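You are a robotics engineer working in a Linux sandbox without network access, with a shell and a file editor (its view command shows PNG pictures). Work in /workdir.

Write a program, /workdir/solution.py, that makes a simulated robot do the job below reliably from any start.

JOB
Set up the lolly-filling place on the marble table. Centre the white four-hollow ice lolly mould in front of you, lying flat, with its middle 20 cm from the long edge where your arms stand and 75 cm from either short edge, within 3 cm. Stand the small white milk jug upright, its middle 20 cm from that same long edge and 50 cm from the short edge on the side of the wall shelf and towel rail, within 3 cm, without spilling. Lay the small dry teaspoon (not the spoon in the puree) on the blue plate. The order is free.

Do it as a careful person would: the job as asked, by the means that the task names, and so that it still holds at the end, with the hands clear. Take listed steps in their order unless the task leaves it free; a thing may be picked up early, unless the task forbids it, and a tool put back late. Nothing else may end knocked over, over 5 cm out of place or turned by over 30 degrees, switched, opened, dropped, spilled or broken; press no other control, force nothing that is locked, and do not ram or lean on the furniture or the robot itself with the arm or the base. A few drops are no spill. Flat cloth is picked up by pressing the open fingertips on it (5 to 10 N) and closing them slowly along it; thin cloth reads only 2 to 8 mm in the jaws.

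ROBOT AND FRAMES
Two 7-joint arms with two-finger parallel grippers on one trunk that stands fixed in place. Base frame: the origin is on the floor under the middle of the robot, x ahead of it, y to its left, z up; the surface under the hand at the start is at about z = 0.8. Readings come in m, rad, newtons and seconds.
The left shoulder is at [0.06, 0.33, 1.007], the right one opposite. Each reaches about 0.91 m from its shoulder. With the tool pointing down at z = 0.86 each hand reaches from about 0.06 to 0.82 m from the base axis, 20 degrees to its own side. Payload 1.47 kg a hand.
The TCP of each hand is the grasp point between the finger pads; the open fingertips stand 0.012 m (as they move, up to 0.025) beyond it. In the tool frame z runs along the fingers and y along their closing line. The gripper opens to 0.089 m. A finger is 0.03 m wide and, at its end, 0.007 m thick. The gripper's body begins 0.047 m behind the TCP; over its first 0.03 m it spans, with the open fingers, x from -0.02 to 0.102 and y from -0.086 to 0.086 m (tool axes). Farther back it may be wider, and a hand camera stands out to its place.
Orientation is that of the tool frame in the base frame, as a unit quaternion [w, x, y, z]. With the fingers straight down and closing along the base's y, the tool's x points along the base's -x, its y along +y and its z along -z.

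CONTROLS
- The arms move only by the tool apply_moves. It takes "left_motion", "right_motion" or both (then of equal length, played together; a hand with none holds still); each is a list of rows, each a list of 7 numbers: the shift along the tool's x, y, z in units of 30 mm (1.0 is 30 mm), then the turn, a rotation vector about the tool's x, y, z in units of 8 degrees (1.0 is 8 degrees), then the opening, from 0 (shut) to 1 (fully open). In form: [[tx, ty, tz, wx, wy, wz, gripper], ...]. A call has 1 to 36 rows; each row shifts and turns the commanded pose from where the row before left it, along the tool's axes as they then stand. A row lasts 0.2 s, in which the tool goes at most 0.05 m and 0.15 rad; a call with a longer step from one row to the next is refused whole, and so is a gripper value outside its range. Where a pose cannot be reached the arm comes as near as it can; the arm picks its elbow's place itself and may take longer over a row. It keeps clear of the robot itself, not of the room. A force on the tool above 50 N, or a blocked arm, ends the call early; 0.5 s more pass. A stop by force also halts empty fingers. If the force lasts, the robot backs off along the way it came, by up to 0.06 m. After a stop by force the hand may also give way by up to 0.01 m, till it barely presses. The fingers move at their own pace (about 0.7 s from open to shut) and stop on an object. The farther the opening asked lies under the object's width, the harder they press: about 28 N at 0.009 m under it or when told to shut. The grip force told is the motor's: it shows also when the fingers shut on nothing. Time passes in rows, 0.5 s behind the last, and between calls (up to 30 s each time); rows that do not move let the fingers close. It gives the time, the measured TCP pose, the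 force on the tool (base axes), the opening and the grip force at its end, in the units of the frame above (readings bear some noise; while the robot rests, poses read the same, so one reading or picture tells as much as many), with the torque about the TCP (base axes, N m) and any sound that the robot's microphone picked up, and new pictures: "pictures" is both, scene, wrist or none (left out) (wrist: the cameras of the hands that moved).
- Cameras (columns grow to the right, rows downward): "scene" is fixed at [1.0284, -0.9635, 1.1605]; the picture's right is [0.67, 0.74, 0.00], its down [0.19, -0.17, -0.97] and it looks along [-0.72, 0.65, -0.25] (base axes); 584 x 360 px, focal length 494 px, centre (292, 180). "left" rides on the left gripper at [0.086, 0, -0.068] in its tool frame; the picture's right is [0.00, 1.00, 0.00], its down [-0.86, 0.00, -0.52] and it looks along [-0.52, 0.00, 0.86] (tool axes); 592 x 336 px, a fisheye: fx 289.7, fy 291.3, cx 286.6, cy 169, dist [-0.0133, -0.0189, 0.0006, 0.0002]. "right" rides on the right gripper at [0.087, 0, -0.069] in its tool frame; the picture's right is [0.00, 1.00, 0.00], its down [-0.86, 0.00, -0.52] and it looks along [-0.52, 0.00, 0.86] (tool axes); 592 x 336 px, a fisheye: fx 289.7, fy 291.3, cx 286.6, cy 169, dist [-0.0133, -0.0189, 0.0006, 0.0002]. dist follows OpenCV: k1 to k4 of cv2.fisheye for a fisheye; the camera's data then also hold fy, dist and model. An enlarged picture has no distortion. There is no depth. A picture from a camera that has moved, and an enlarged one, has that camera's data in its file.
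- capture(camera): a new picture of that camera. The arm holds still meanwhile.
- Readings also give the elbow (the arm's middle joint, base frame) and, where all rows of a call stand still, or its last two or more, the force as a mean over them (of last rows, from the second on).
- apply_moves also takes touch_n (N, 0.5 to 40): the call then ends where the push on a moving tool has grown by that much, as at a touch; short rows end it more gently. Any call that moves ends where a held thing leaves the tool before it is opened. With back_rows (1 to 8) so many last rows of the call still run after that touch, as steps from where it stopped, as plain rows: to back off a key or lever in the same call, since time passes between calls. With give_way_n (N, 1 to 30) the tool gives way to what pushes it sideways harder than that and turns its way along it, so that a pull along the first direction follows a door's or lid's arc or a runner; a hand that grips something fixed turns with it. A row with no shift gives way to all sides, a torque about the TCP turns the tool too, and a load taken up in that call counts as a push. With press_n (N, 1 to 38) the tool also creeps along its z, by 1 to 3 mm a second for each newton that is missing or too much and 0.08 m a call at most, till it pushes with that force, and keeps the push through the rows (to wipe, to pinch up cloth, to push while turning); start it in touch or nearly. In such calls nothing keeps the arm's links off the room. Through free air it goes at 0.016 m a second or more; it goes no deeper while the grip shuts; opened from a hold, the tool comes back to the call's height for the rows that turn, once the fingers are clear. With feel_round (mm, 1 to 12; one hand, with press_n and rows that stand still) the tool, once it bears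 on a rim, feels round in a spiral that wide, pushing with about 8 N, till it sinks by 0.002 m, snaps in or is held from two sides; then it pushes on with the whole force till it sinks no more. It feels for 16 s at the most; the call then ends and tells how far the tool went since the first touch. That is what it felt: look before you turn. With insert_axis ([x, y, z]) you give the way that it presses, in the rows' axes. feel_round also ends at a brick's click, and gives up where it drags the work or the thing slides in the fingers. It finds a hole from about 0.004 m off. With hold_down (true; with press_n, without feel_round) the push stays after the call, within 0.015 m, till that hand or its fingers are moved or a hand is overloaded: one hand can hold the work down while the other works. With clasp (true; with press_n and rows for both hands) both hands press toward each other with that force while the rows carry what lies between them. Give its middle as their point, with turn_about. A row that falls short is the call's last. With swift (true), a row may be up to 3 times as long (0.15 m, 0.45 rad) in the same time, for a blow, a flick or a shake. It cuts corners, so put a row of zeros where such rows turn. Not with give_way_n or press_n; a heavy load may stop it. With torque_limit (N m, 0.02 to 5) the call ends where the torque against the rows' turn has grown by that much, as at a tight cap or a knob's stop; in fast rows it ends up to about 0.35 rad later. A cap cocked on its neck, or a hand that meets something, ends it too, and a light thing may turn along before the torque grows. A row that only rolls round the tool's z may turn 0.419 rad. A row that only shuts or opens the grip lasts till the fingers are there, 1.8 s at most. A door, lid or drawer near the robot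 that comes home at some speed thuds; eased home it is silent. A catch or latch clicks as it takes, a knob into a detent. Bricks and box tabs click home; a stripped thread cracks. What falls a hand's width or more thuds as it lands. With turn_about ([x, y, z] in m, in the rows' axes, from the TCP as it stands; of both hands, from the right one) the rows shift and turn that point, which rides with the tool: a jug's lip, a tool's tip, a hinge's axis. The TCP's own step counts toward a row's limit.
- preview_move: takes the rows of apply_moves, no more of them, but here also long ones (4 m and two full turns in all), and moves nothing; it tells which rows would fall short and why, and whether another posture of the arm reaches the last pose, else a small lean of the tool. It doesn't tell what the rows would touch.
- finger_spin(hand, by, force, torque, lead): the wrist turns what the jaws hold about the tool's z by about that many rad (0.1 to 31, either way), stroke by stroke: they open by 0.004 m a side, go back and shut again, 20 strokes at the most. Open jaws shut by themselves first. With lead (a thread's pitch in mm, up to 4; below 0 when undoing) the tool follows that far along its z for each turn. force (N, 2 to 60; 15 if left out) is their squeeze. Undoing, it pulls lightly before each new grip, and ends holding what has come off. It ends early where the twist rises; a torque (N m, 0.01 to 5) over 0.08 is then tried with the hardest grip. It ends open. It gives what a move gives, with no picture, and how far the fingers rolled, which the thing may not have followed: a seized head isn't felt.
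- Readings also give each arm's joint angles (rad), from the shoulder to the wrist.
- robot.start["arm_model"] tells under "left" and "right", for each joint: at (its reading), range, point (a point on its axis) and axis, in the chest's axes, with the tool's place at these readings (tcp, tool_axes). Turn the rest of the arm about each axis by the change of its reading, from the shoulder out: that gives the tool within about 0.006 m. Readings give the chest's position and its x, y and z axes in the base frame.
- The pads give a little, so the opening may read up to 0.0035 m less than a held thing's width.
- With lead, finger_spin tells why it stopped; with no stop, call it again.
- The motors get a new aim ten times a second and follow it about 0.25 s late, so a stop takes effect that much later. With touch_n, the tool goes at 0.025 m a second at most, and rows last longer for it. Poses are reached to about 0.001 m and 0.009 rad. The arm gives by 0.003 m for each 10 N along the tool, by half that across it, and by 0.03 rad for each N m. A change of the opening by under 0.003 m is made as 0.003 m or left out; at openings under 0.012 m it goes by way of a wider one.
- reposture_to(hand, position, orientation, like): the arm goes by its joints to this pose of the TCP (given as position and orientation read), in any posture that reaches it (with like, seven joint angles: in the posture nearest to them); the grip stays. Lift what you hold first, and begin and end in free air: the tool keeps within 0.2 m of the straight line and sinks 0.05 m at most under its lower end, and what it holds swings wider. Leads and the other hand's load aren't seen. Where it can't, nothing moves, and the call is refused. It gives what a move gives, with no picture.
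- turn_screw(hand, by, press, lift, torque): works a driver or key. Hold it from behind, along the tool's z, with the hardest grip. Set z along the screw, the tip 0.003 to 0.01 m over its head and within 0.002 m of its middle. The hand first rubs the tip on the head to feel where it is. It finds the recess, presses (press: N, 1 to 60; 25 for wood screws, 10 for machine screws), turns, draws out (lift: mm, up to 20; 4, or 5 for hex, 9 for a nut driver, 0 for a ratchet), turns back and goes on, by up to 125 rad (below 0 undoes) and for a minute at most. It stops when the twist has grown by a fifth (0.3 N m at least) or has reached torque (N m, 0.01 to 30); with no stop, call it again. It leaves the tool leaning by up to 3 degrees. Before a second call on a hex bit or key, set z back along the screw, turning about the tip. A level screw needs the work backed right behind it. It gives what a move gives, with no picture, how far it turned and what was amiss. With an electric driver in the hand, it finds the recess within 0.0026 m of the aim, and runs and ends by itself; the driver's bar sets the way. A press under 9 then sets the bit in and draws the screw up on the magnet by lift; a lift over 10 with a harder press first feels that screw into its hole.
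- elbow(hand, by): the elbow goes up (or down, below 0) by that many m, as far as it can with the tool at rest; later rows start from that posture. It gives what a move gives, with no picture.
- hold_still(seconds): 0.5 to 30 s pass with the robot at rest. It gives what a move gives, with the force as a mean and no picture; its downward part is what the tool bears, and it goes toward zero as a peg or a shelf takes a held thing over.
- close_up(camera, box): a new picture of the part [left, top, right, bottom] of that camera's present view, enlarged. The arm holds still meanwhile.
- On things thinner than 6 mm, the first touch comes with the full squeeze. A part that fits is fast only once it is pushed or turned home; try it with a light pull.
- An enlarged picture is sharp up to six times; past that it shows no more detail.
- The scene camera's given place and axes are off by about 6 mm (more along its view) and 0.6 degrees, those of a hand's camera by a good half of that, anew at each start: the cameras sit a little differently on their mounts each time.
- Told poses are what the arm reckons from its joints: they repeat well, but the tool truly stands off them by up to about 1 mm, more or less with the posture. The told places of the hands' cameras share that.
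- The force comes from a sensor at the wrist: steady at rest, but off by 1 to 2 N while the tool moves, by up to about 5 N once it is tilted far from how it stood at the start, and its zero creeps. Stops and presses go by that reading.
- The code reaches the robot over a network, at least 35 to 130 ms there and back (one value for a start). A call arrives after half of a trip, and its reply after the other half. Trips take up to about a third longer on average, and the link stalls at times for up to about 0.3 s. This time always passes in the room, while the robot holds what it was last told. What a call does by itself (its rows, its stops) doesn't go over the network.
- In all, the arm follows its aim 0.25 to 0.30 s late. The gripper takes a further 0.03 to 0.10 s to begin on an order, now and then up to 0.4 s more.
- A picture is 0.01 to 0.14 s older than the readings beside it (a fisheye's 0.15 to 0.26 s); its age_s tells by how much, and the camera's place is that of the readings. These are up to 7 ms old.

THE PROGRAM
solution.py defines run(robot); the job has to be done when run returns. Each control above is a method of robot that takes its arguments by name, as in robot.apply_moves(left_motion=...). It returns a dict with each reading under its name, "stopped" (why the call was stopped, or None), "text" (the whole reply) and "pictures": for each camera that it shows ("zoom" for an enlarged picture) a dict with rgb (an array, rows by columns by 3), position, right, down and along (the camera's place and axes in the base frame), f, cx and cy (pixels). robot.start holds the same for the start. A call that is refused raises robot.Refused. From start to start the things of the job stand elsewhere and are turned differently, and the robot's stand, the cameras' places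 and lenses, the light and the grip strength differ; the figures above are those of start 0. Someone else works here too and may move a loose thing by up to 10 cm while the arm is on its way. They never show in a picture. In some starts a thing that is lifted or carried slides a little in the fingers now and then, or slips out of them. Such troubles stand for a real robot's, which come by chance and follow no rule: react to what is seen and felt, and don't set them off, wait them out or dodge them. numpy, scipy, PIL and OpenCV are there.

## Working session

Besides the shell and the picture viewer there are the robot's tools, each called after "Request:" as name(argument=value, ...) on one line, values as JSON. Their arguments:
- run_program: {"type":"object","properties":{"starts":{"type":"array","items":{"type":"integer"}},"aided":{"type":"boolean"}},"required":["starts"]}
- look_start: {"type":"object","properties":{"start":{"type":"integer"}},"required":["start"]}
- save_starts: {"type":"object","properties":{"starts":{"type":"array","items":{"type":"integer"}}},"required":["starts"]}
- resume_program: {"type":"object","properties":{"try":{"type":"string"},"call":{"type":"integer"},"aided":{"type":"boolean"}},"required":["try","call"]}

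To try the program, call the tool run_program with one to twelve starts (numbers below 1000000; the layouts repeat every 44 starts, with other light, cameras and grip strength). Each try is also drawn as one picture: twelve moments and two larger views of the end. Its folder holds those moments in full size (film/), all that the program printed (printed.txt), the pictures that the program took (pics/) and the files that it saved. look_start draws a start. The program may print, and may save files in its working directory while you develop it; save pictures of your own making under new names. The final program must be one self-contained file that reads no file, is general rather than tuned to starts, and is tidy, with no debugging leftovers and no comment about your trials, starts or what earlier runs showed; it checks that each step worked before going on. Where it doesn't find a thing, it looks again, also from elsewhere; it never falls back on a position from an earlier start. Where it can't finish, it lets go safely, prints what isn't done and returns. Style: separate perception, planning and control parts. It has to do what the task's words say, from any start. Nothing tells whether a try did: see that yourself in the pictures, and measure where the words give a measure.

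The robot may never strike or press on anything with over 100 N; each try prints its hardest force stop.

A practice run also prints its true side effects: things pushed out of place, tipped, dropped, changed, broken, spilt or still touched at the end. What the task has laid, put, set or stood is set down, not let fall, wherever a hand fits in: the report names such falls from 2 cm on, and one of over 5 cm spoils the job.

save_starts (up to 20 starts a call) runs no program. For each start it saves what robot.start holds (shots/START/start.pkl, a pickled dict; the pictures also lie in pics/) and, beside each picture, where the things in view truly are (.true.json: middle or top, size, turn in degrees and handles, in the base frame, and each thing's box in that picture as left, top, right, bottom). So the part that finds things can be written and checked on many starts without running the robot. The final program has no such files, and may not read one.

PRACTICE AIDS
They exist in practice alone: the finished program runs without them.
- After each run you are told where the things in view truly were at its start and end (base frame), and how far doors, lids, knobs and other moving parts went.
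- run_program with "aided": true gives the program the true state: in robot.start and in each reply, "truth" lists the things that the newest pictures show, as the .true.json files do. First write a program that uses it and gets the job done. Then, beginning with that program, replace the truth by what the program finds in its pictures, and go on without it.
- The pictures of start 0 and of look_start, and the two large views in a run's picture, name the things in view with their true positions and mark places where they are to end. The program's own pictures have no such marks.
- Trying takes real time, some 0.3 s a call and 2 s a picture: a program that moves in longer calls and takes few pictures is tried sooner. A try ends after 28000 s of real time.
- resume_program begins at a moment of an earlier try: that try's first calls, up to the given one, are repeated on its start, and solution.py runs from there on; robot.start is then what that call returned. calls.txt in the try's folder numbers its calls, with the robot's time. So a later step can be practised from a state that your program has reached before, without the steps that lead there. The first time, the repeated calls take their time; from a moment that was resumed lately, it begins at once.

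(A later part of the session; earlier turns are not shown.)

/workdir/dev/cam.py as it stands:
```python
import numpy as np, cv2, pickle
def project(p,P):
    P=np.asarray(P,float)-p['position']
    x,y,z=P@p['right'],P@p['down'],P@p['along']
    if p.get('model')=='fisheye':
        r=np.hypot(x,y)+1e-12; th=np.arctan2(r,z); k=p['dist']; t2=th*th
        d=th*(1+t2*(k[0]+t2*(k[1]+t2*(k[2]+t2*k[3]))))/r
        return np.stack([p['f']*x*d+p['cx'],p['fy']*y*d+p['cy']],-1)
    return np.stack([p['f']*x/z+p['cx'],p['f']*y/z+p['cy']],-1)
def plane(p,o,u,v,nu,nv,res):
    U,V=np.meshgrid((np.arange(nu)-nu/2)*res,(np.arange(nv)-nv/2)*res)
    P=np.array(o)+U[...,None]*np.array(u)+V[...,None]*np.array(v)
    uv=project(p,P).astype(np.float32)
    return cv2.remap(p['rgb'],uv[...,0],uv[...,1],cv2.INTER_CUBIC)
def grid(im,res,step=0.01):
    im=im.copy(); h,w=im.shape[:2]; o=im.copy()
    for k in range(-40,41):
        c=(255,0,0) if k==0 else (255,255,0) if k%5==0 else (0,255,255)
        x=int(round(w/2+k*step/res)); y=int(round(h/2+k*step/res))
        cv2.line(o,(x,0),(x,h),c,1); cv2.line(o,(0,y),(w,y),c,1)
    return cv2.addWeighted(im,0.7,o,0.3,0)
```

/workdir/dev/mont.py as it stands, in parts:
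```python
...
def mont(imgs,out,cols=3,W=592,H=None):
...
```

View /workdir/v.png

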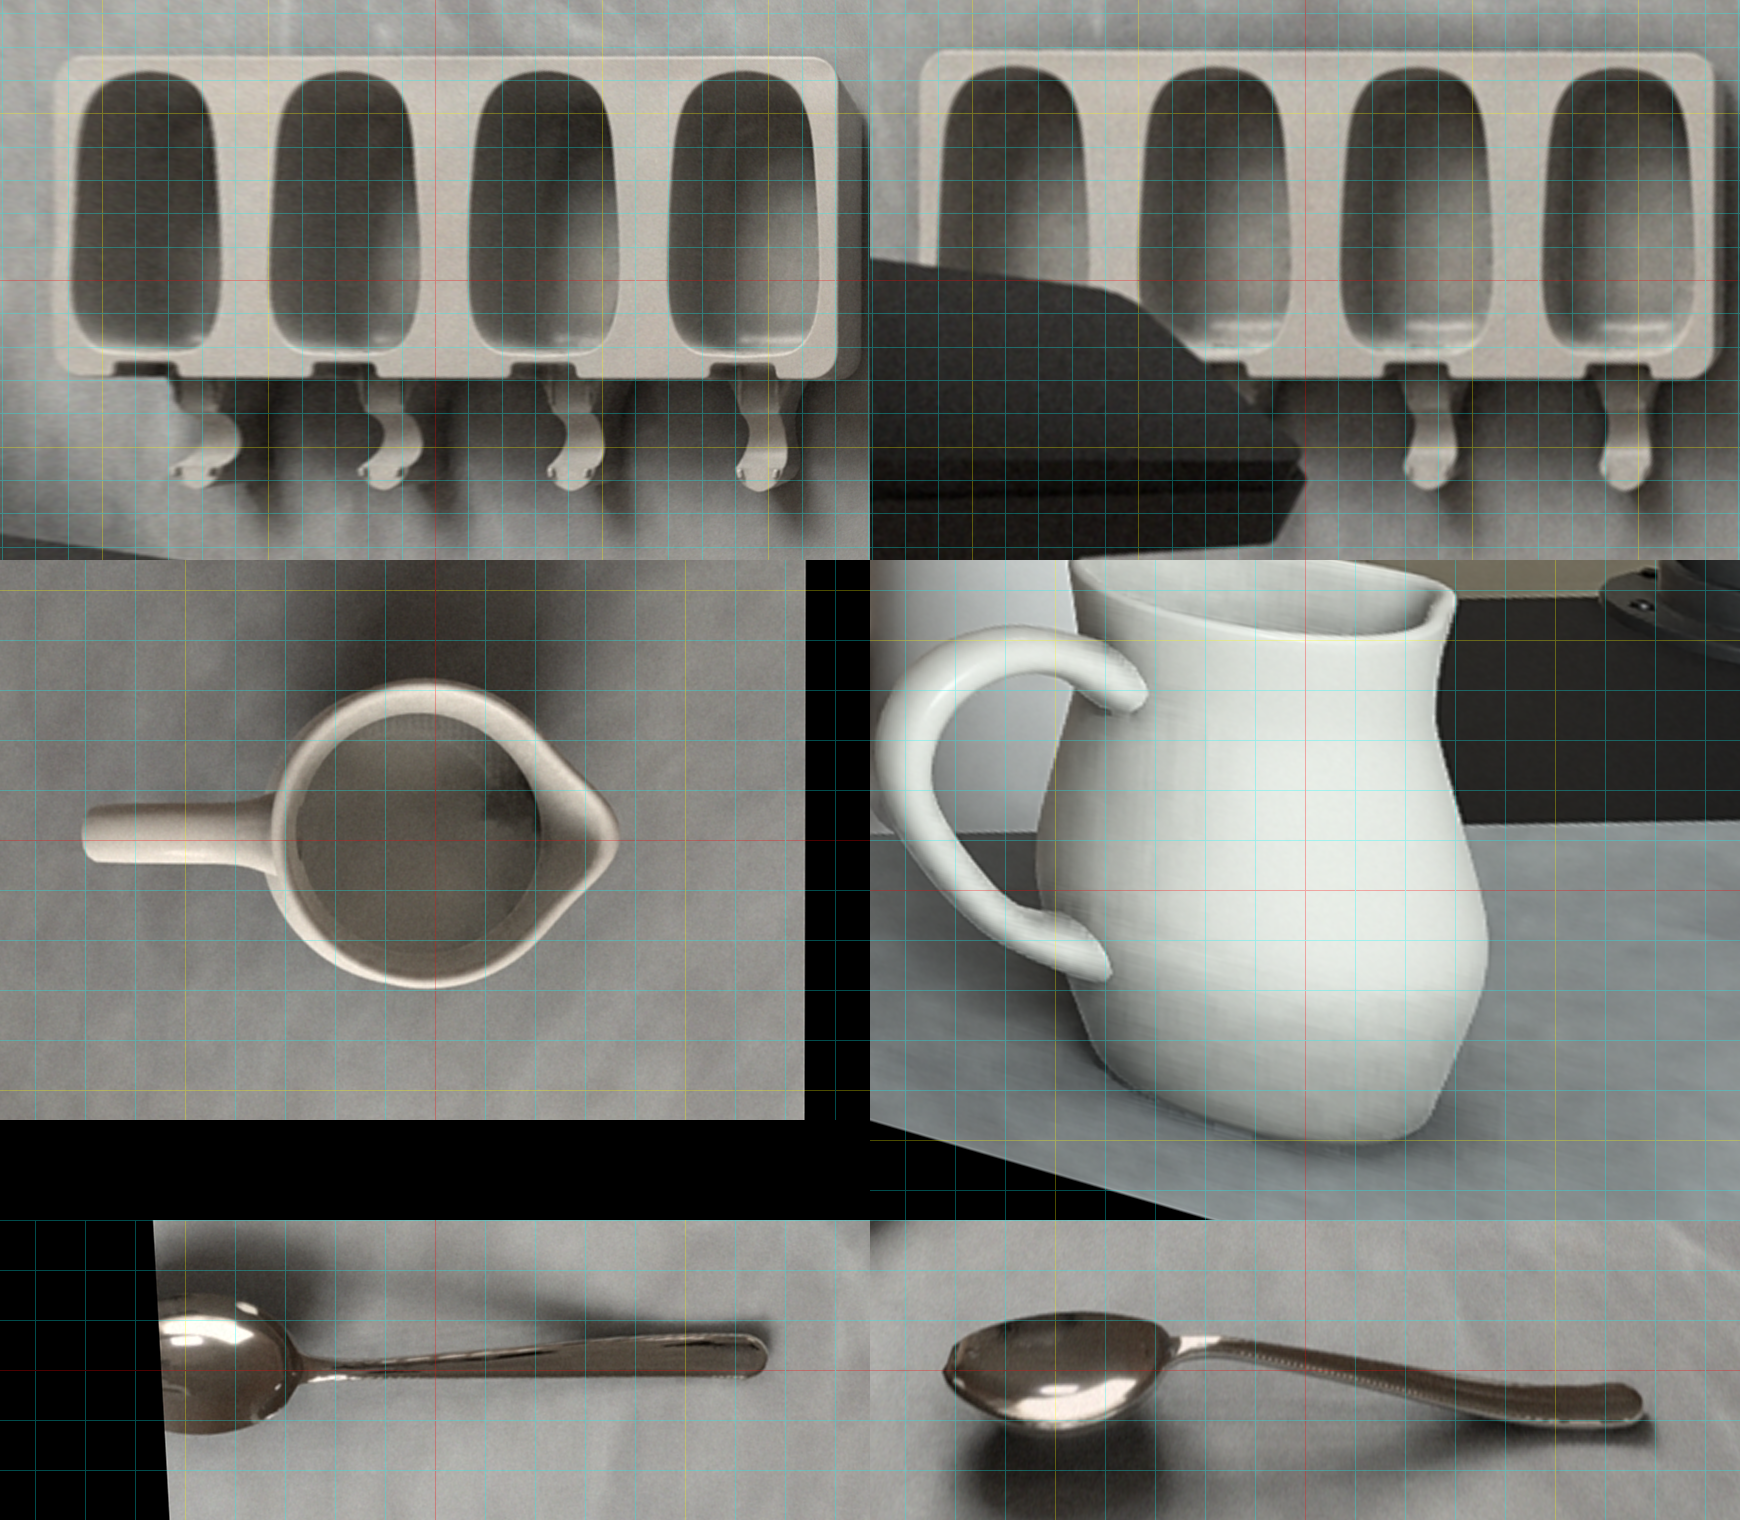

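```bash
cd /workdir; cat > dev/e2.py <<'E'
import pickle
import numpy as np, cv2
from dataclasses import dataclass, field, replace
from scipy.spatial.transform import Rotation
SHOULDER={'left':np.array([0.06,0.33,1.007]),'right':np.array([0.06,-0.33,1.007])}
def wrap(a): return (a+np.pi)%(2*np.pi)-np.pi
def unit(a): return np.array([np.cos(a),np.sin(a)])
def rz(a): return Rotation.from_rotvec([0,0,a]).as_matrix()
@dataclass
class Pose:
    p: np.ndarray
    heading: float
    lean: np.ndarray = field(default_factory=lambda: np.zeros(2))
    @property
    def R(self):
        return Rotation.from_rotvec([self.lean[1],-self.lean[0],0]).as_matrix()@rz(self.heading)@np.diag([1.,-1,-1])
    @staticmethod
    def read(p,q):
        R=Rotation.from_quat([*q[1:],q[0]]).as_matrix(); z=R[:,2]; s=np.hypot(*z[:2])
        lean=z[:2]/max(s,1e-9)*np.arctan2(s,-z[2])
        x=Rotation.from_rotvec([-lean[1],lean[0],0]).apply(R[:,0])
        return Pose(np.array(p,float),np.arctan2(x[1],x[0]),lean)
    def up(self,d): return replace(self,p=self.p+[0,0,d])
def tip(w): return 0.012-0.042+np.sqrt(0.055**2-(w/2-0.009)**2)
def stretch(side,pose):
    d=pose.R[:,2]; v=SHOULDER[side]-(pose.p-0.247*d); h=v@d
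    return np.hypot(np.linalg.norm(v-h*d)-0.076,h)
LOG=[]
class Arm:
    def __init__(s,robot,side):
        s.robot=robot; s.side=side; s.last=robot.start; s.g=1.0
    @property
    def pose(s): return Pose.read(s.last[s.side+'_position'],s.last[s.side+'_orientation'])
    def az(s,p): return np.arctan2(*(p-SHOULDER[s.side])[1::-1])
    def move(s,goal,speed=0.2,carry=False,**k):
        a=s.pose
        q7=s.last[s.side+'_joint angles'][6]*(1 if s.side=='left' else -1)
        h0=s.az(a.p)+q7; h0+=wrap(a.heading-h0)
        h1=s.az(goal.p)+wrap(goal.heading-s.az(goal.p))
        dist=np.linalg.norm(goal.p-a.p); ang=abs(h1-h0)+np.linalg.norm(goal.lean-a.lean)
        n=int(np.ceil(max(dist/(speed*0.2),ang/min(0.13,speed),1)))
        if k: t=np.linspace(0,1,n+1)
        else:
            n+=3; w=np.minimum(1,np.minimum(np.arange(n)+1,n-np.arange(n))/4); t=np.r_[0,np.cumsum(w)]/w.sum()
        P=[Pose(a.p+(goal.p-a.p)*u,h0+(h1-h0)*u,(rz((h1-h0)*u)[:2,:2]@(a.lean*(1-u)+u*rz(h0-h1)[:2,:2]@goal.lean)) if carry else a.lean+(goal.lean-a.lean)*u) for u in t]
        rows=[[*map(float,A.R.T@(B.p-A.p)/0.03),*map(float,Rotation.from_matrix(A.R.T@B.R).as_rotvec()/np.radians(8)),s.g] for A,B in zip(P,P[1:])]
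        for i in range(0,len(rows),36):
            s.last=s.robot.apply_moves(**{s.side+'_motion':rows[i:i+36]},**k)
            if s.last['stopped']: break
        b=s.pose; L=s.last; h=s.side
        print(h,'to',np.round(goal.p,3),'err',np.round(b.p-goal.p,4),round(Rotation.from_matrix(b.R.T@goal.R).magnitude(),3),'st',round(stretch(h,goal),3),L['stopped'],L[h+'_ft_force'],L[h+'_opening'],L[h+'_grasp_force'],L[h+'_joint angles'],L['clock'])
        return L['stopped']
    def grip(s,w,n=3):
        s.g=float(w/0.089); s.last=L=s.robot.apply_moves(**{s.side+'_motion':[[0,0,0,0,0,0,s.g]]*n}); h=s.side
        print('grip',w,L[h+'_opening'],L[h+'_grasp_force'],L[h+'_ft_force'],L[h+'_moment'],L['stopped'])
    def pic(s,tag,box=None):
        r=s.robot.capture(camera=s.side) if box is None else s.robot.close_up(camera=s.side,box=box)
        p=dict(list(r['pictures'].values())[0]); p.update(tag=tag,truth=r.get('truth'),hand=s.side,tcp=(s.pose.p,s.pose.R),opening=s.last[s.side+'_opening'])
        LOG.append(p); pickle.dump(LOG,open('log.pkl','wb'))
        for t in r.get('truth') or []:
            if 'centre' in t and 'stick' not in t['name']:
                o=TRUTH.get(t['name'])
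                if o and np.linalg.norm(np.array(o['centre'])-t['centre'])>0.003: print('   MOVED',tag,t['name'],o['centre'],'->',t['centre'],t.get('yaw'),t.get('tilt'))
            TRUTH[t['name']]=t
    def camera(s,c,heading=0.,lean=np.radians(31)):
        P=Pose(np.zeros(3),heading,unit(heading)*lean); P.p=np.array(c)-P.R@[0.086,0,-0.068]
        s.move(P)
    def park(s):
        s.move(replace(s.pose,p=np.r_[s.pose.p[:2],max(1.0,s.pose.p[2])]))
        g=1 if s.side=='left' else -1
        s.move(Pose(np.array([0.33,0.58*g,1.1]),0.7*g))
TRUTH={}
def grasp_options(arms,xy,z,axis,roll):
    out=[]
    for a in arms:
        for h in (axis,axis+np.pi):
            rel=wrap(h-a.az(np.r_[xy,z]))
            if abs(rel)>2.6: continue
            for deg in range(0,46,3):
                d=unit(a.az(np.r_[xy,z])) if roll else unit(h)*np.sign(np.cos(rel))
                P=Pose(np.r_[xy,z],h,d*np.radians(deg)); P.p=P.p-0.025*P.R[:,2]
                if max(stretch(a.side,P),stretch(a.side,P.up(0.12)))<0.63:
                    out.append((deg+3*abs(rel)+10*stretch(a.side,P),a,P)); break
    return sorted(out,key=lambda o:o[0])
def where(name):
    t=TRUTH[name]; y=np.radians(t['yaw']); c=np.array(t['centre'][:2])
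    if name=='milk jug': return c-0.018*unit(y),y
    if name=='teaspoon': return c-0.003*unit(y),y
    return c+0.018*unit(y+np.pi/2),y+np.pi/2
def approach(arms,name,z,roll,w):
    for k in range(3):
        xy,ax=where(name); _,a,P=grasp_options(arms,xy,z,ax,roll)[0]
        for o in ARMS:
            if o is not a and abs(o.pose.p[1])<0.55: o.park()
        a.move(P.up(0.13)); a.pic(name+' hover'); a.pic(name+' hoverz',[140,20,432,312])
        if np.linalg.norm(where(name)[0]-xy)<0.003: break
    a.grip(w,1); return a,P
def run(robot):
    global ARMS
    L,R=ARMS=Arm(robot,'left'),Arm(robot,'right')
    for t in robot.start['truth']: TRUTH[t['name']]=t
    L.park()
    for a,g in ((R,-1),(L,1)):
        for c in ([0.62,0.1*g,1.3],[0.72,0.4*g,1.3],[0.42,0.55*g,1.3],[0.38,0.15*g,1.3]):
            a.camera(c); a.pic('survey'); a.pic('surveyz',[120,0,452,332])
        a.park()
    tb=np.array(TRUTH['marble table']['top'][:2])
    # jug
    a,P=approach([R],'milk jug',0.862,False,0.089)
    a.move(P.up(0.05)); a.pic('jug near'); a.move(P,0.025,touch_n=4); a.pic('jug at'); a.grip(0.05,5)
    a.move(P.up(0.014),0.03); a.grip(0.05); a.pic('jug held')
    G=replace(P,p=np.r_[tb+[-0.22,-0.25+0.009],P.p[2]])
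    a.move(G.up(0.014),0.08,carry=True); a.pic('jug held'); a.move(G.up(-0.004),0.006,touch_n=4); a.grip(0.089,5); a.move(G.up(0.13),0.1); a.pic('jug done')
    # mould
    a,P=approach(ARMS,'ice lolly mould',0.811,False,0.04)
    a.move(P.up(0.035)); a.pic('mould near'); a.move(P.up(-0.008),0.01,touch_n=4); a.move(a.pose.up(0.003),0.02); P=a.pose; a.pic('mould at'); a.grip(0.0,5)
    a.move(P.up(0.014),0.03); a.grip(0.); a.pic('mould held')
    d=wrap(-np.pi/2-np.radians(TRUTH['ice lolly mould']['yaw']))
    G=Pose(np.r_[tb+[-0.22+0.009,0],P.p[2]],P.heading+d,rz(d)[:2,:2]@P.lean); G.p[:2]-=0.025*G.R[:2,2]
    a.move(G.up(0.014),0.1,carry=True); a.pic('mould held'); a.move(G.up(-0.004),0.006,touch_n=4); a.grip(0.04,5); a.move(G.up(0.13),0.1); a.pic('mould done')
    # spoon
    for k in range(2):
        a,P=approach(ARMS if k==0 else [L],'teaspoon',0.801,True,0.026)
        a.move(P.up(0.02)); a.pic('spoon near'); a.move(P.up(-0.005),0.006,touch_n=3); a.move(a.pose.up(0.002),0.02); P=a.pose; a.grip(0.0,5)
        a.move(P.up(0.05),0.05); a.grip(0.); a.pic('spoon held')
        if a is R: xy=tb+[-0.05,-0.07]; xy[1]=max(xy[1],0); z=0
        else: xy=np.array(TRUTH['side plate']['centre'][:2]); z=0.006
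        G=replace(P,p=np.r_[xy,P.p[2]+z]); G.p[:2]-=0.025*G.R[:2,2]
        a.move(G.up(0.05),0.15,carry=True); a.pic('spoon held'); a.move(G.up(0.012)); a.move(G.up(-0.004),0.006,touch_n=3); a.grip(0.026,5); a.move(a.pose.up(0.13),0.1); a.pic('spoon done'); a.pic('spoon donez',[140,20,432,312])
        if a is L: break
    a.park()
    print(robot.preview_move(right_motion=[[10,0,0,0,0,0,1],[30,0,0,0,0,0,1]]))
    for a,g in ((R,-1),(L,1)):
        for c in ([0.5,0.15*g,1.25],):
            a.camera(c); a.pic('final'); a.pic('finalz',[120,0,452,332])
        a.park()
E
cp dev/e2.py solution.py
```

```text
(no output)
```

Request:
run_program(starts=[0], aided=true)

```text
start 0: the program ran to its end; ended at 206 s after 122 calls; force stops 0; side effects: none; picture: runs/004_start0/film.png
truly, at the start (base frame, m): milk jug middle [0.3, -0.468, 0.85], turned -90.0 degrees; marble table top [0.6, -0.05, 0.8], turned -90.0 degrees; teaspoon middle [0.65, -0.3, 0.807], turned -90.0 degrees; dessert plate top [0.38, 0.23, 0.806], turned -90.0 degrees; ice lolly mould middle [0.604, -0.122, 0.813], turned -137.0 degrees; spoon middle [0.619, 0.146, 0.857], turned -50.0 degrees; bowl middle [0.652, 0.107, 0.837], turned -90.0 degrees; side plate middle [0.38, 0.23, 0.81], turned -90.0 degrees; lettuce middle [0.808, 0.07, 0.844], turned -90.0 degrees; dial middle [0.52, 0.42, 0.848], turned to 0.0 degrees (shut 0.0, open 355.0); kitchen timer middle [0.52, 0.42, 0.817], turned -102.0 degrees
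truly, at the end (base frame, m): milk jug middle [0.379, -0.309, 0.85], turned -90.0 degrees; marble table top [0.6, -0.05, 0.8], turned -90.0 degrees; teaspoon middle [0.617, -0.187, 0.807], turned -91.0 degrees; dessert plate top [0.38, 0.23, 0.806], turned -90.0 degrees; ice lolly mould middle [0.37, -0.05, 0.813], turned -90.0 degrees; banana middle [0.5, 0.58, 0.819], turned -78.0 degrees; dial middle [0.52, 0.42, 0.848], turned to 0.0 degrees (shut 0.0, open 355.0); lolly stick middle [0.514, -0.435, 0.821], turned -87.0 degrees; lolly stick middle [0.534, -0.435, 0.821], turned -92.0 degrees; kitchen timer middle [0.52, 0.42, 0.817], turned -102.0 degrees; lolly stick middle [0.555, -0.435, 0.821], turned -88.0 degrees; saucer middle [0.545, -0.435, 0.81], turned -90.0 degrees; lolly stick middle [0.576, -0.435, 0.821], turned -94.0 degrees; silicone spatula middle [0.57, -0.67, 0.806], turned -8.0 degrees
truly, parts that move: dial turns from 0 (shut) to 355 (open) degrees: 0 at the start, 0 to 0 on the way, 0 at the end; kitchen scale tare button slides from 0 (shut) to 2 (open) mm: -0 at the start, -0 to -0 on the way, -0 at the end
0.117], 'yaw': -90.0}, {'name': 'ice lolly mould', 'centre': [0.37, -0.05, 0.813], 'size': [0.241, 0.134, 0.026], 'yaw': -90.0, 'tilt': 0, 'foot_top_z': [0.8, 0.826]}, {'name': 'banana', 'centre': [0.5, 0.58, 0.819], 'size': [0.175, 0.062, 0.038], 'yaw': -78.0, 'tilt': 0, 'foot_top_z': [0.8, 0.838]}, {'name': 'dial', 'centre': [0.52, 0.42, 0.848], 'moves': 'turns', 'axis': [0.0, 0.0, -1.0], 'pivot': [0.52, 0.42, 0.839], 'now': 0.0, 'shut_open': [0.0, 355.0]}, {'name': 'lolly stick', 'centre': [0.514, -0.435, 0.821], 'size': [0.113, 0.01, 0.002], 'yaw': -87.0, 'tilt': 0, 'foot_top_z': [0.82, 0.822]}, {'name': 'lolly stick', 'centre':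 [0.534, -0.435, 0.821], 'size': [0.113, 0.01, 0.002], 'yaw': -92.0, 'tilt': 0, 'foot_top_z': [0.82, 0.822]}, {'name': 'kitchen timer', 'centre': [0.52, 0.42, 0.817], 'size': [0.062, 0.062, 0.034], 'yaw': -102.0, 'tilt': 0, 'foot_top_z': [0.8, 0.834]}, {'name': 'lolly stick', 'centre': [0.555, -0.435, 0.821], 'size': [0.113, 0.01, 0.002], 'yaw': -88.0, 'tilt': 0, 'foot_top_z': [0.82, 0.822]}, {'name': 'saucer', 'centre': [0.545, -0.435, 0.81], 'size': [0.12, 0.118, 0.02], 'yaw': -90.0, 'tilt': 0, 'foot_top_z': [0.8, 0.82]}, {'name': 'lolly stick', 'centre': [0.576, -0.435, 0.821], 'size': [0.113, 0.01, 0.002], 'yaw': -94.0, 'tilt': 0, 'foot_top_z': [0.82, 0.822]}, {'name': 'silicone spatula', 'centre': [0.57, -0.67, 0.806], 'size': [0.266, 0.054, 0.013], 'yaw': -8.0, 'tilt': 0, 'foot_top_z': [0.8, 0.813], 'handles': [[0.521, -0.663, 0.807]]}], 'pictures': {}}
right to [ 0.461 -0.15   1.147] err [-0.0014  0.001  -0.0007] 0.004 st 0.41 None [0.4, 0.3, -0.2] 0.0261 0.0 [-2.051, 0.538, 2.744, 2.152, -0.606, 1.114, 0.866] 191.2
right to [ 0.46  -0.149  1.147] err [ 0.     -0.0002 -0.0001] 0.003 st 0.409 None [0.6, 0.2, -0.1] 0.0261 0.0 [-2.053, 0.538, 2.744, 2.154, -0.606, 1.112, 0.866] 193.0
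right to [ 0.33 -0.58  1.1 ] err [-0.0013 -0.0004  0.0017] 0.005 st 0.448 None [0.3, -0.1, 0.0] 0.0261 0.1 [-2.424, 0.855, 2.248, 1.963, -0.644, 1.765, 0.595] 196.7
left to [0.461 0.15  1.147] err [0.001  0.0001 0.0005] 0.002 st 0.41 None [1.5, 0.0, -0.5] 0.0261 0.1 [-0.894, -1.019, 0.838, 2.121, 0.808, 1.255, -0.192] 200.5
left to [0.462 0.15  1.148] err [ 0.      0.0003 -0.0001] 0.003 st 0.411 None [1.6, 0.2, -0.4] 0.0261 0.1 [-0.894, -1.019, 0.836, 2.121, 0.808, 1.255, -0.192] 202.2
left to [0.33 0.58 1.1 ] err [-0.001  -0.0001  0.0014] 0.008 st 0.448 None [0.3, -0.2, -0.1] 0.0261 0.0 [-1.372, -0.435, 0.48, 2.021, 0.194, 1.504, -0.239] 205.8
```

```bash
cd /workdir; sed -n '14,200p' runs/004_start0/printed.txt | cut -c1-420 | sed -E 's/None//; s/\[(-?[0-9.]+, ){6}(-?[0-9.]+)\]/q7=\2/; s/ +/ /g' | head -75
```

```text
left to [0.33 0.58 1.1 ] err [ 0.0013 0. -0.0011] 0.008 st 0.448 [0.2, 0.1, 0.1] 0.0888 0.1 q7=-0.101 51.0
right to [ 0.3 -0.45 1.017] err [ 0.0002 0.0004 -0.0005] 0.005 st 0.321 [0.2, 0.1, -0.7] 0.0888 0.0 q7=0.768 53.7
grip 0.089 0.0888 0.0 [0.3, -0.2, -0.4] [0.02, 0.05, 0.01] 
right to [ 0.3 -0.45 0.937] err [-0.0001 0. 0. ] 0.008 st 0.261 [0.5, 0.1, -0.2] 0.0888 0.2 q7=0.75 56.5
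right to [ 0.3 -0.45 0.887] err [-0.0001 0.0001 0.0006] 0.004 st 0.23 [0.3, -0.2, -0.2] 0.0888 0.1 q7=0.759 59.5
grip 0.05 0.0627 28.1 [0.7, -0.2, -0.1] [-0.03, 0.05, 0.03] 
right to [ 0.3 -0.45 0.901] err [-0.0001 0.0003 -0.0004] 0.003 st 0.238 [0.6, 0.0, -3.9] 0.0627 27.5 q7=0.761 63.6
grip 0.05 0.0627 27.9 [0.5, -0.1, -3.9] [0.02, 0.08, 0.0] 
 MOVED jug held milk jug [0.3, -0.468, 0.85] -> [0.3, -0.468, 0.863] -90.0 0
right to [ 0.38 -0.291 0.901] err [ 0.0009 -0.001 -0.0001] 0.003 st 0.284 [0.3, 0.0, -4.1] 0.0627 28.3 q7=1.182 68.6
 MOVED jug held milk jug [0.3, -0.468, 0.863] -> [0.381, -0.311, 0.864] -90.0 0
right to [ 0.38 -0.291 0.883] err [-0.0003 0.0004 0.0045] 0.003 st 0.275 stopped in row 15 (right hand): the force on the tool changed by as much as was asked; the commanded pose now lies on the row's line, as far along as the tool got [0.1, 0.0, -3.2] 0.0627 28.1 q7=1.185 72.3
grip 0.089 0.0888 0.1 [0.5, -0.1, -0.5] [0.01, 0.08, 0.0] 
right to [ 0.38 -0.291 1.017] err [ 0.0005 -0.0006 0.0002] 0.006 st 0.356 [0.2, 0.2, -0.5] 0.0888 0.0 q7=1.211 76.8
 MOVED jug done milk jug [0.381, -0.311, 0.864] -> [0.379, -0.309, 0.85] -90.0 0
right to [ 0.616 -0.135 0.966] err [-0.0004 0.0013 -0.0002] 0.004 st 0.553 [0.6, -0.1, -0.3] 0.0888 0.1 q7=0.843 79.9
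grip 0.04 0.0396 0.1 [0.4, 0.0, -0.3] [-0.01, 0.07, 0.01] 
right to [ 0.616 -0.135 0.871] err [ 0.0001 -0.0004 0.0005] 0.001 st 0.525 [0.5, 0.2, -0.3] 0.0396 0.1 q7=0.78 83.4
right to [ 0.616 -0.135 0.828] err [ 0.0006 -0.0002 -0.0007] 0.001 st 0.518 [0.6, -0.1, -0.2] 0.0396 0.1 q7=0.744 88.6
right to [ 0.617 -0.135 0.83 ] err [0.0001 0. 0.0005] 0.0 st 0.519 [0.7, 0.1, -0.5] 0.0396 0.0 q7=0.757 90.1
grip 0.0 0.0213 27.7 [-0.2, 0.1, 2.3] [0.0, -0.1, -0.05] 
right to [ 0.617 -0.135 0.845] err [-0.0004 0.0003 -0.0023] 0.002 st 0.521 [0.5, -0.1, -1.5] 0.0213 28.0 q7=0.764 94.1
grip 0.0 0.0213 28.2 [0.6, -0.1, -1.6] [-0.01, 0.08, 0.0] 
 MOVED mould held ice lolly mould [0.604, -0.122, 0.813] -> [0.604, -0.121, 0.822] -137.0 0
right to [ 0.389 -0.05 0.845] err [ 0.0002 0.0006 -0.0001] 0.003 st 0.366 [0.5, 0.1, -1.8] 0.0213 27.9 q7=0.588 99.4
 MOVED mould held ice lolly mould [0.604, -0.121, 0.822] -> [0.37, -0.05, 0.825] -90.0 0
right to [ 0.389 -0.05 0.827] err [0.0005 0.0005 0.0062] 0.005 st 0.362 stopped in row 13 (right hand): the force on the tool changed by as much as was asked; the commanded pose now lies on the row's line, as far along as the tool got [0.8, 0.3, -0.5] 0.0213 28.3 q7=0.541 102.7
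grip 0.04 0.0399 0.1 [0.7, 0.0, 0.1] [-0.01, 0.1, 0.0] 
right to [ 0.389 -0.05 0.961] err [-0.0006 -0.0002 0.0003] 0.007 st 0.409 [0.4, 0.0, -0.6] 0.0399 0.1 q7=0.878 107.2
 MOVED mould done ice lolly mould [0.37, -0.05, 0.825] -> [0.37, -0.05, 0.813] -90.0 0
right to [ 0.65 -0.297 0.956] err [ 0.0006 0.0011 -0.0012] 0.006 st 0.551 [0.6, -0.1, -0.4] 0.0399 0.1 q7=-1.136 111.2
grip 0.026 0.0261 0.0 [0.3, 0.0, -0.4] [0.0, 0.05, 0.0] 
right to [ 0.65 -0.297 0.846] err [-0.0001 0.0001 -0. ] 0.003 st 0.522 [0.5, 0.2, -0.3] 0.0261 0.0 q7=-1.066 114.5
right to [ 0.65 -0.297 0.821] err [ 0.0009 -0.0002 0.0044] 0.003 st 0.519 stopped in row 20 (right hand): the force on the tool changed by as much as was asked; the commanded pose now lies on the row's line, as far along as the tool got [0.7, 0.3, -0.1] 0.0261 0.0 q7=-1.047 119.2
right to [ 0.651 -0.297 0.827] err [-0.0004 0. -0.0002] 0.0 st 0.52 [0.5, 0.2, -0.4] 0.0261 0.0 q7=-1.047 120.7
grip 0.0 0.0069 27.6 [0.5, 0.2, -0.1] [-0.02, 0.08, 0.01] 
right to [ 0.65 -0.297 0.877] err [ 0.0002 0.0003 -0. ] 0.0 st 0.529 [0.9, 0.0, -0.9] 0.0069 27.6 q7=-1.087 125.0
grip 0.0 0.0069 27.8 [0.9, -0.1, -0.9] [0.01, 0.14, 0.0] 
 MOVED spoon held teaspoon [0.65, -0.3, 0.807] -> [0.651, -0.3, 0.857] -91.0 1
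right to [ 0.55 -0. 0.877] err [ 0.0418 -0.1255 0.0009] 0.003 st 0.527 stopped in row 8 (right hand): the held thing left the tool; the commanded pose is now the measured one [0.7, -0.2, -0.3] 0.0 21.4 q7=-0.77 128.8
 MOVED spoon held teaspoon [0.651, -0.3, 0.857] -> [0.612, -0.187, 0.807] -90.0 18
right to [ 0.55 -0. 0.839] err [ 0.0008 -0.0003 0.0001] 0.008 st 0.52 [0.6, -0.3, -0.7] 0.0 22.2 q7=-0.531 131.0
right to [ 0.55 -0. 0.823] err [-0.0007 -0.0005 0.0015] 0.003 st 0.518 stopped in row 14 (right hand): the force on the tool changed by as much as was asked; the commanded pose now lies on the row's line, as far along as the tool got [0.3, -0.2, 0.1] 0.0 21.7 q7=-0.517 134.6
grip 0.026 0.0255 0.1 [1.7, -0.3, 1.7] [0.03, 0.08, -0.01] 
right to [ 0.549 -0. 0.955] err [-0.0009 -0.0005 -0.0006] 0.005 st 0.55 [0.3, 0.1, -0.4] 0.0261 0.1 q7=-0.604 139.3
 MOVED spoon done banana [0.5, 0.58, 0.819] -> [0.955, 0.089, 0.819] 82.0 3
 MOVED spoon donez banana [0.955, 0.089, 0.819] -> [0.5, 0.58, 0.819] -78.0 0
 MOVED spoon donez banana [0.5, 0.58, 0.819] -> [0.955, 0.089, 0.819] 82.0 3
right to [ 0.548 -0.001 1. ] err [-0.0011 0.0007 -0.0001] 0.0 st 0.565 [0.5, -0.1, -0.3] 0.0261 0.1 q7=-0.634 141.3
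right to [ 0.33 -0.58 1.1 ] err [ 0.0002 -0.0006 -0.0012] 0.004 st 0.448 [0.3, -0.2, -0.4] 0.0261 0.1 q7=0.553 146.2
left to [ 0.606 -0.179 0.955] err [-0.0019 -0.0011 -0.0009] 0.005 st 0.619 [0.6, 0.1, -0.1] 0.0888 0.1 q7=-0.579 151.6
grip 0.026 0.0261 0.1 [0.8, -0.2, -0.1] [0.01, 0.12, -0.02] 
left to [ 0.606 -0.179 0.845] err [-0.0006 -0.0005 -0.0004] 0.006 st 0.6 [0.8, -0.1, 0.2] 0.0261 0.0 q7=-0.496 155.2
left to [ 0.606 -0.179 0.82 ] err [0.0007 0. 0.0113] 0.006 st 0.598 stopped in row 14 (left hand): the force on the tool changed by as much as was asked; the commanded pose now lies on the row's line, as far along as the tool got [0.7, 0.1, 0.4] 0.0261 0.1 q7=-0.489 158.8
left to [ 0.607 -0.179 0.833] err [ 0.0001 0.0002 -0.0001] 0.003 st 0.599 [0.7, 0.2, -0.2] 0.0261 0.0 q7=-0.489 160.2
grip 0.0 0.0 23.1 [0.2, -0.2, 2.4] [-0.03, 0.13, -0.03] 
left to [ 0.607 -0.178 0.883] err [ 0. 0.0005 -0.0007] 0.004 st 0.603 [0.9, 0.0, -0.2] 0.0 22.9 q7=-0.524 164.5
grip 0.0 0.0 23.0 [0.8, 0.0, -0.3] [-0.02, 0.11, -0.02] 
 MOVED spoon held teaspoon [0.612, -0.187, 0.807] -> [0.617, -0.187, 0.807] -91.0 0
left to [0.374 0.235 0.889] err [-0.0009 0.0003 -0.0015] 0.004 st 0.211 [0.7, 0.0, -0.2] 0.0 22.2 q7=-1.951 170.5
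 MOVED spoon held banana [0.955, 0.089, 0.819] -> [0.5, 0.58, 0.819] -78.0 0
left to [0.374 0.235 0.851] err [-0. -0.0005 -0.0004] 0.006 st 0.196 [1.2, 0.0, 0.0] 0.0 22.3 q7=-2.023 172.2
left to [0.374 0.235 0.835] err [ 0.001 0.0003 -0.0004] 0.007 st 0.192 [0.6, 0.0, 0.0] 0.0 22.4 q7=-2.077 175.6
grip 0.026 0.0261 0.1 [1.1, -0.3, 2.8] [0.01, 0.12, -0.04] 
left to [0.376 0.235 0.966] err [-0.0004 0. -0.0007] 0.0 st 0.254 [0.9, 0.1, -0.1] 0.0261 0.0 q7=-1.869 180.3
left to [0.375 0.235 1. ] err [-0.0001 -0.0003 -0.0004] 0.001 st 0.278 [0.7, -0.1, -0.2] 0.0261 0.0 q7=-1.833 182.2
left to [0.33 0.58 1.1 ] err [0.0009 0.0005 0.0007] 0.008 st 0.448 [0.4, 0.0, 0.0] 0.0261 0.1 q7=-0.239 187.4
{'stopped': , 'text': 'right hand would fall short: row 1, 2 (row 1: the arm is stretched; short by 0.039 m and 0.0 rad; no clear posture reaches the last pose from here)', 'right hand would fall short': 'row 1, 2 (row 1: the arm is stretched; short by 0.039 m and 0.0 rad; no clear posture reaches the last pose from here)', 'truth': [{'name': 'milk jug', 'centre': [0.379, -0.309, 0.85], 'size': [0.115, 0.075, 0.1
right to [ 0.461 -0.15 1.147] err [-0.0014 0.001 -0.0007] 0.004 st 0.41 [0.4, 0.3, -0.2] 0.0261 0.0 q7=0.866 191.2
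right to [ 0.46 -0.149 1.147] err [ 0. -0.0002 -0.0001] 0.003 st 0.409 [0.6, 0.2, -0.1] 0.0261 0.0 q7=0.866 193.0
right to [ 0.33 -0.58 1.1 ] err [-0.0013 -0.0004 0.0017] 0.005 st 0.448 [0.3, -0.1, 0.0] 0.0261 0.1 q7=0.595 196.7
left to [0.461 0.15 1.147] err [0.001 0.0001 0.0005] 0.002 st 0.41 [1.5, 0.0, -0.5] 0.0261 0.1 q7=-0.192 200.5
left to [0.462 0.15 1.148] err [ 0. 0.0003 -0.0001] 0.003 st 0.411 [1.6, 0.2, -0.4] 0.0261 0.1 q7=-0.192 202.2
left to [0.33 0.58 1.1 ] err [-0.001 -0.0001 0.0014] 0.008 st 0.448 [0.3, -0.2, -0.1] 0.0261 0.0 q7=-0.239 205.8
```

View /workdir/runs/004_start0/film.png

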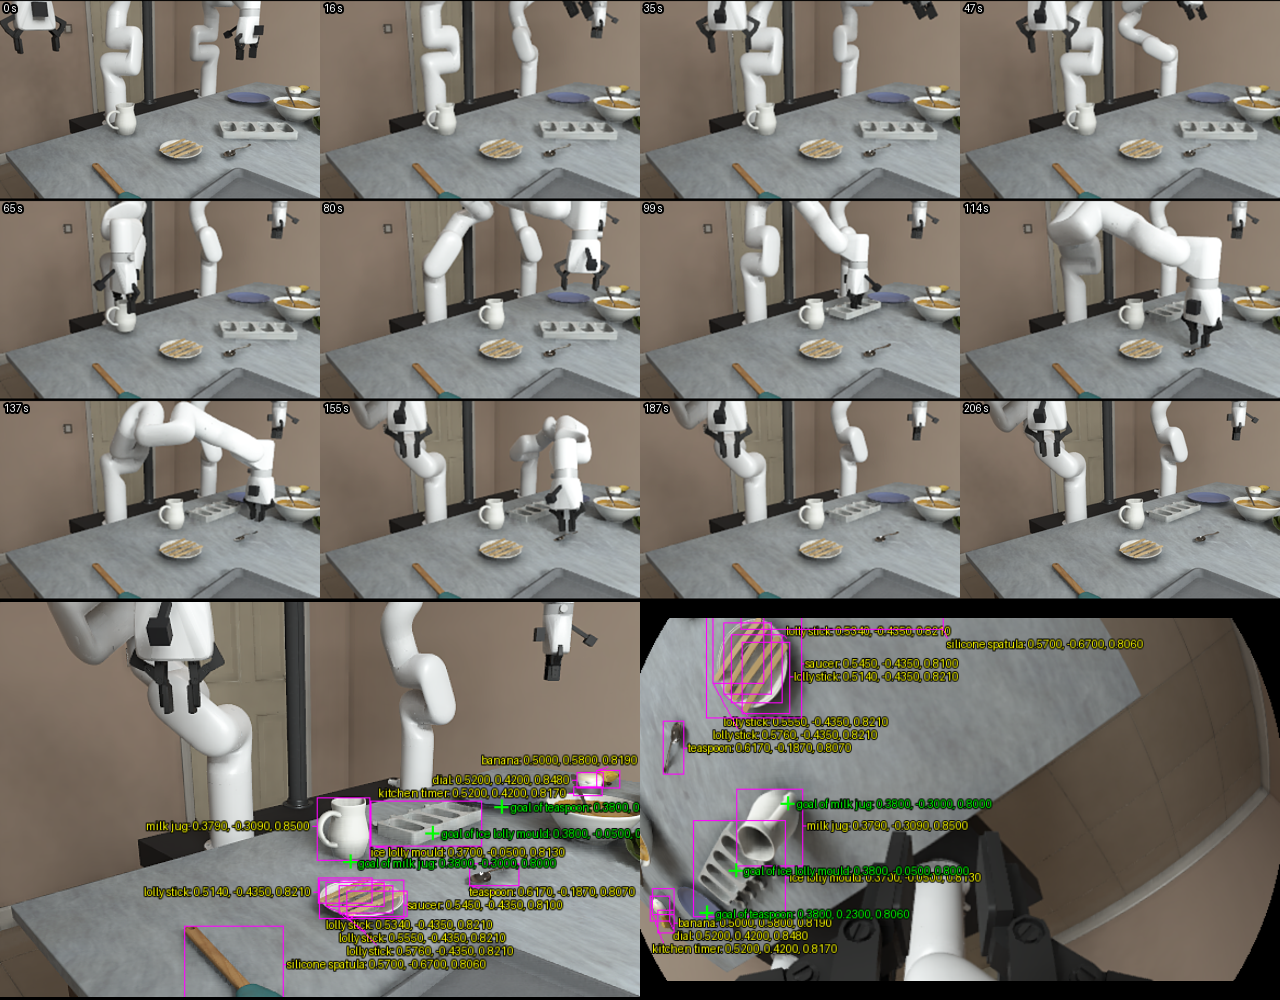

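```bash
cd /workdir; python3 - <<'E'
import sys; sys.path.insert(0,'dev')
from cam import *; from mont import mont
L=pickle.load(open('runs/004_start0/log.pkl','rb'))
print([(i,p['tag']) for i,p in enumerate(L)])
def top(p): return plane(p,[0.6,-0.05,0.8],[0,1,0],[1,0,0],580,340,0.003)
ims=[L[0]['rgb'],L[2]['rgb'],L[4]['rgb']]+[top(L[i]) for i in (0,2,4,6,8,10,12,14,1)]
ims+=[L[i]['rgb'] for i,p in enumerate(L) if p['tag'] in('milk jug hover','jug held','ice lolly mould hover','mould at','teaspoon hover')][:6]
mont(ims,'v.png',3,520)
E
```

```text
[(0, 'survey'), (1, 'surveyz'), (2, 'survey'), (3, 'surveyz'), (4, 'survey'), (5, 'surveyz'), (6, 'survey'), (7, 'surveyz'), (8, 'survey'), (9, 'surveyz'), (10, 'survey'), (11, 'surveyz'), (12, 'survey'), (13, 'surveyz'), (14, 'survey'), (15, 'surveyz'), (16, 'milk jug hover'), (17, 'milk jug hoverz'), (18, 'jug near'), (19, 'jug at'), (20, 'jug held'), (21, 'jug held'), (22, 'jug done'), (23, 'ice lolly mould hover'), (24, 'ice lolly mould hoverz'), (25, 'mould near'), (26, 'mould at'), (27, 'mould held'), (28, 'mould held'), (29, 'mould done'), (30, 'teaspoon hover'), (31, 'teaspoon hoverz'), (32, 'spoon near'), (33, 'spoon held'), (34, 'spoon held'), (35, 'spoon done'), (36, 'spoon donez'), (37, 'teaspoon hover'), (38, 'teaspoon hoverz'), (39, 'spoon near'), (40, 'spoon held'), (41, 'spoon held'), (42, 'spoon done'), (43, 'spoon donez'), (44, 'final'), (45, 'finalz'), (46, 'final'), (47, 'finalz')]
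```

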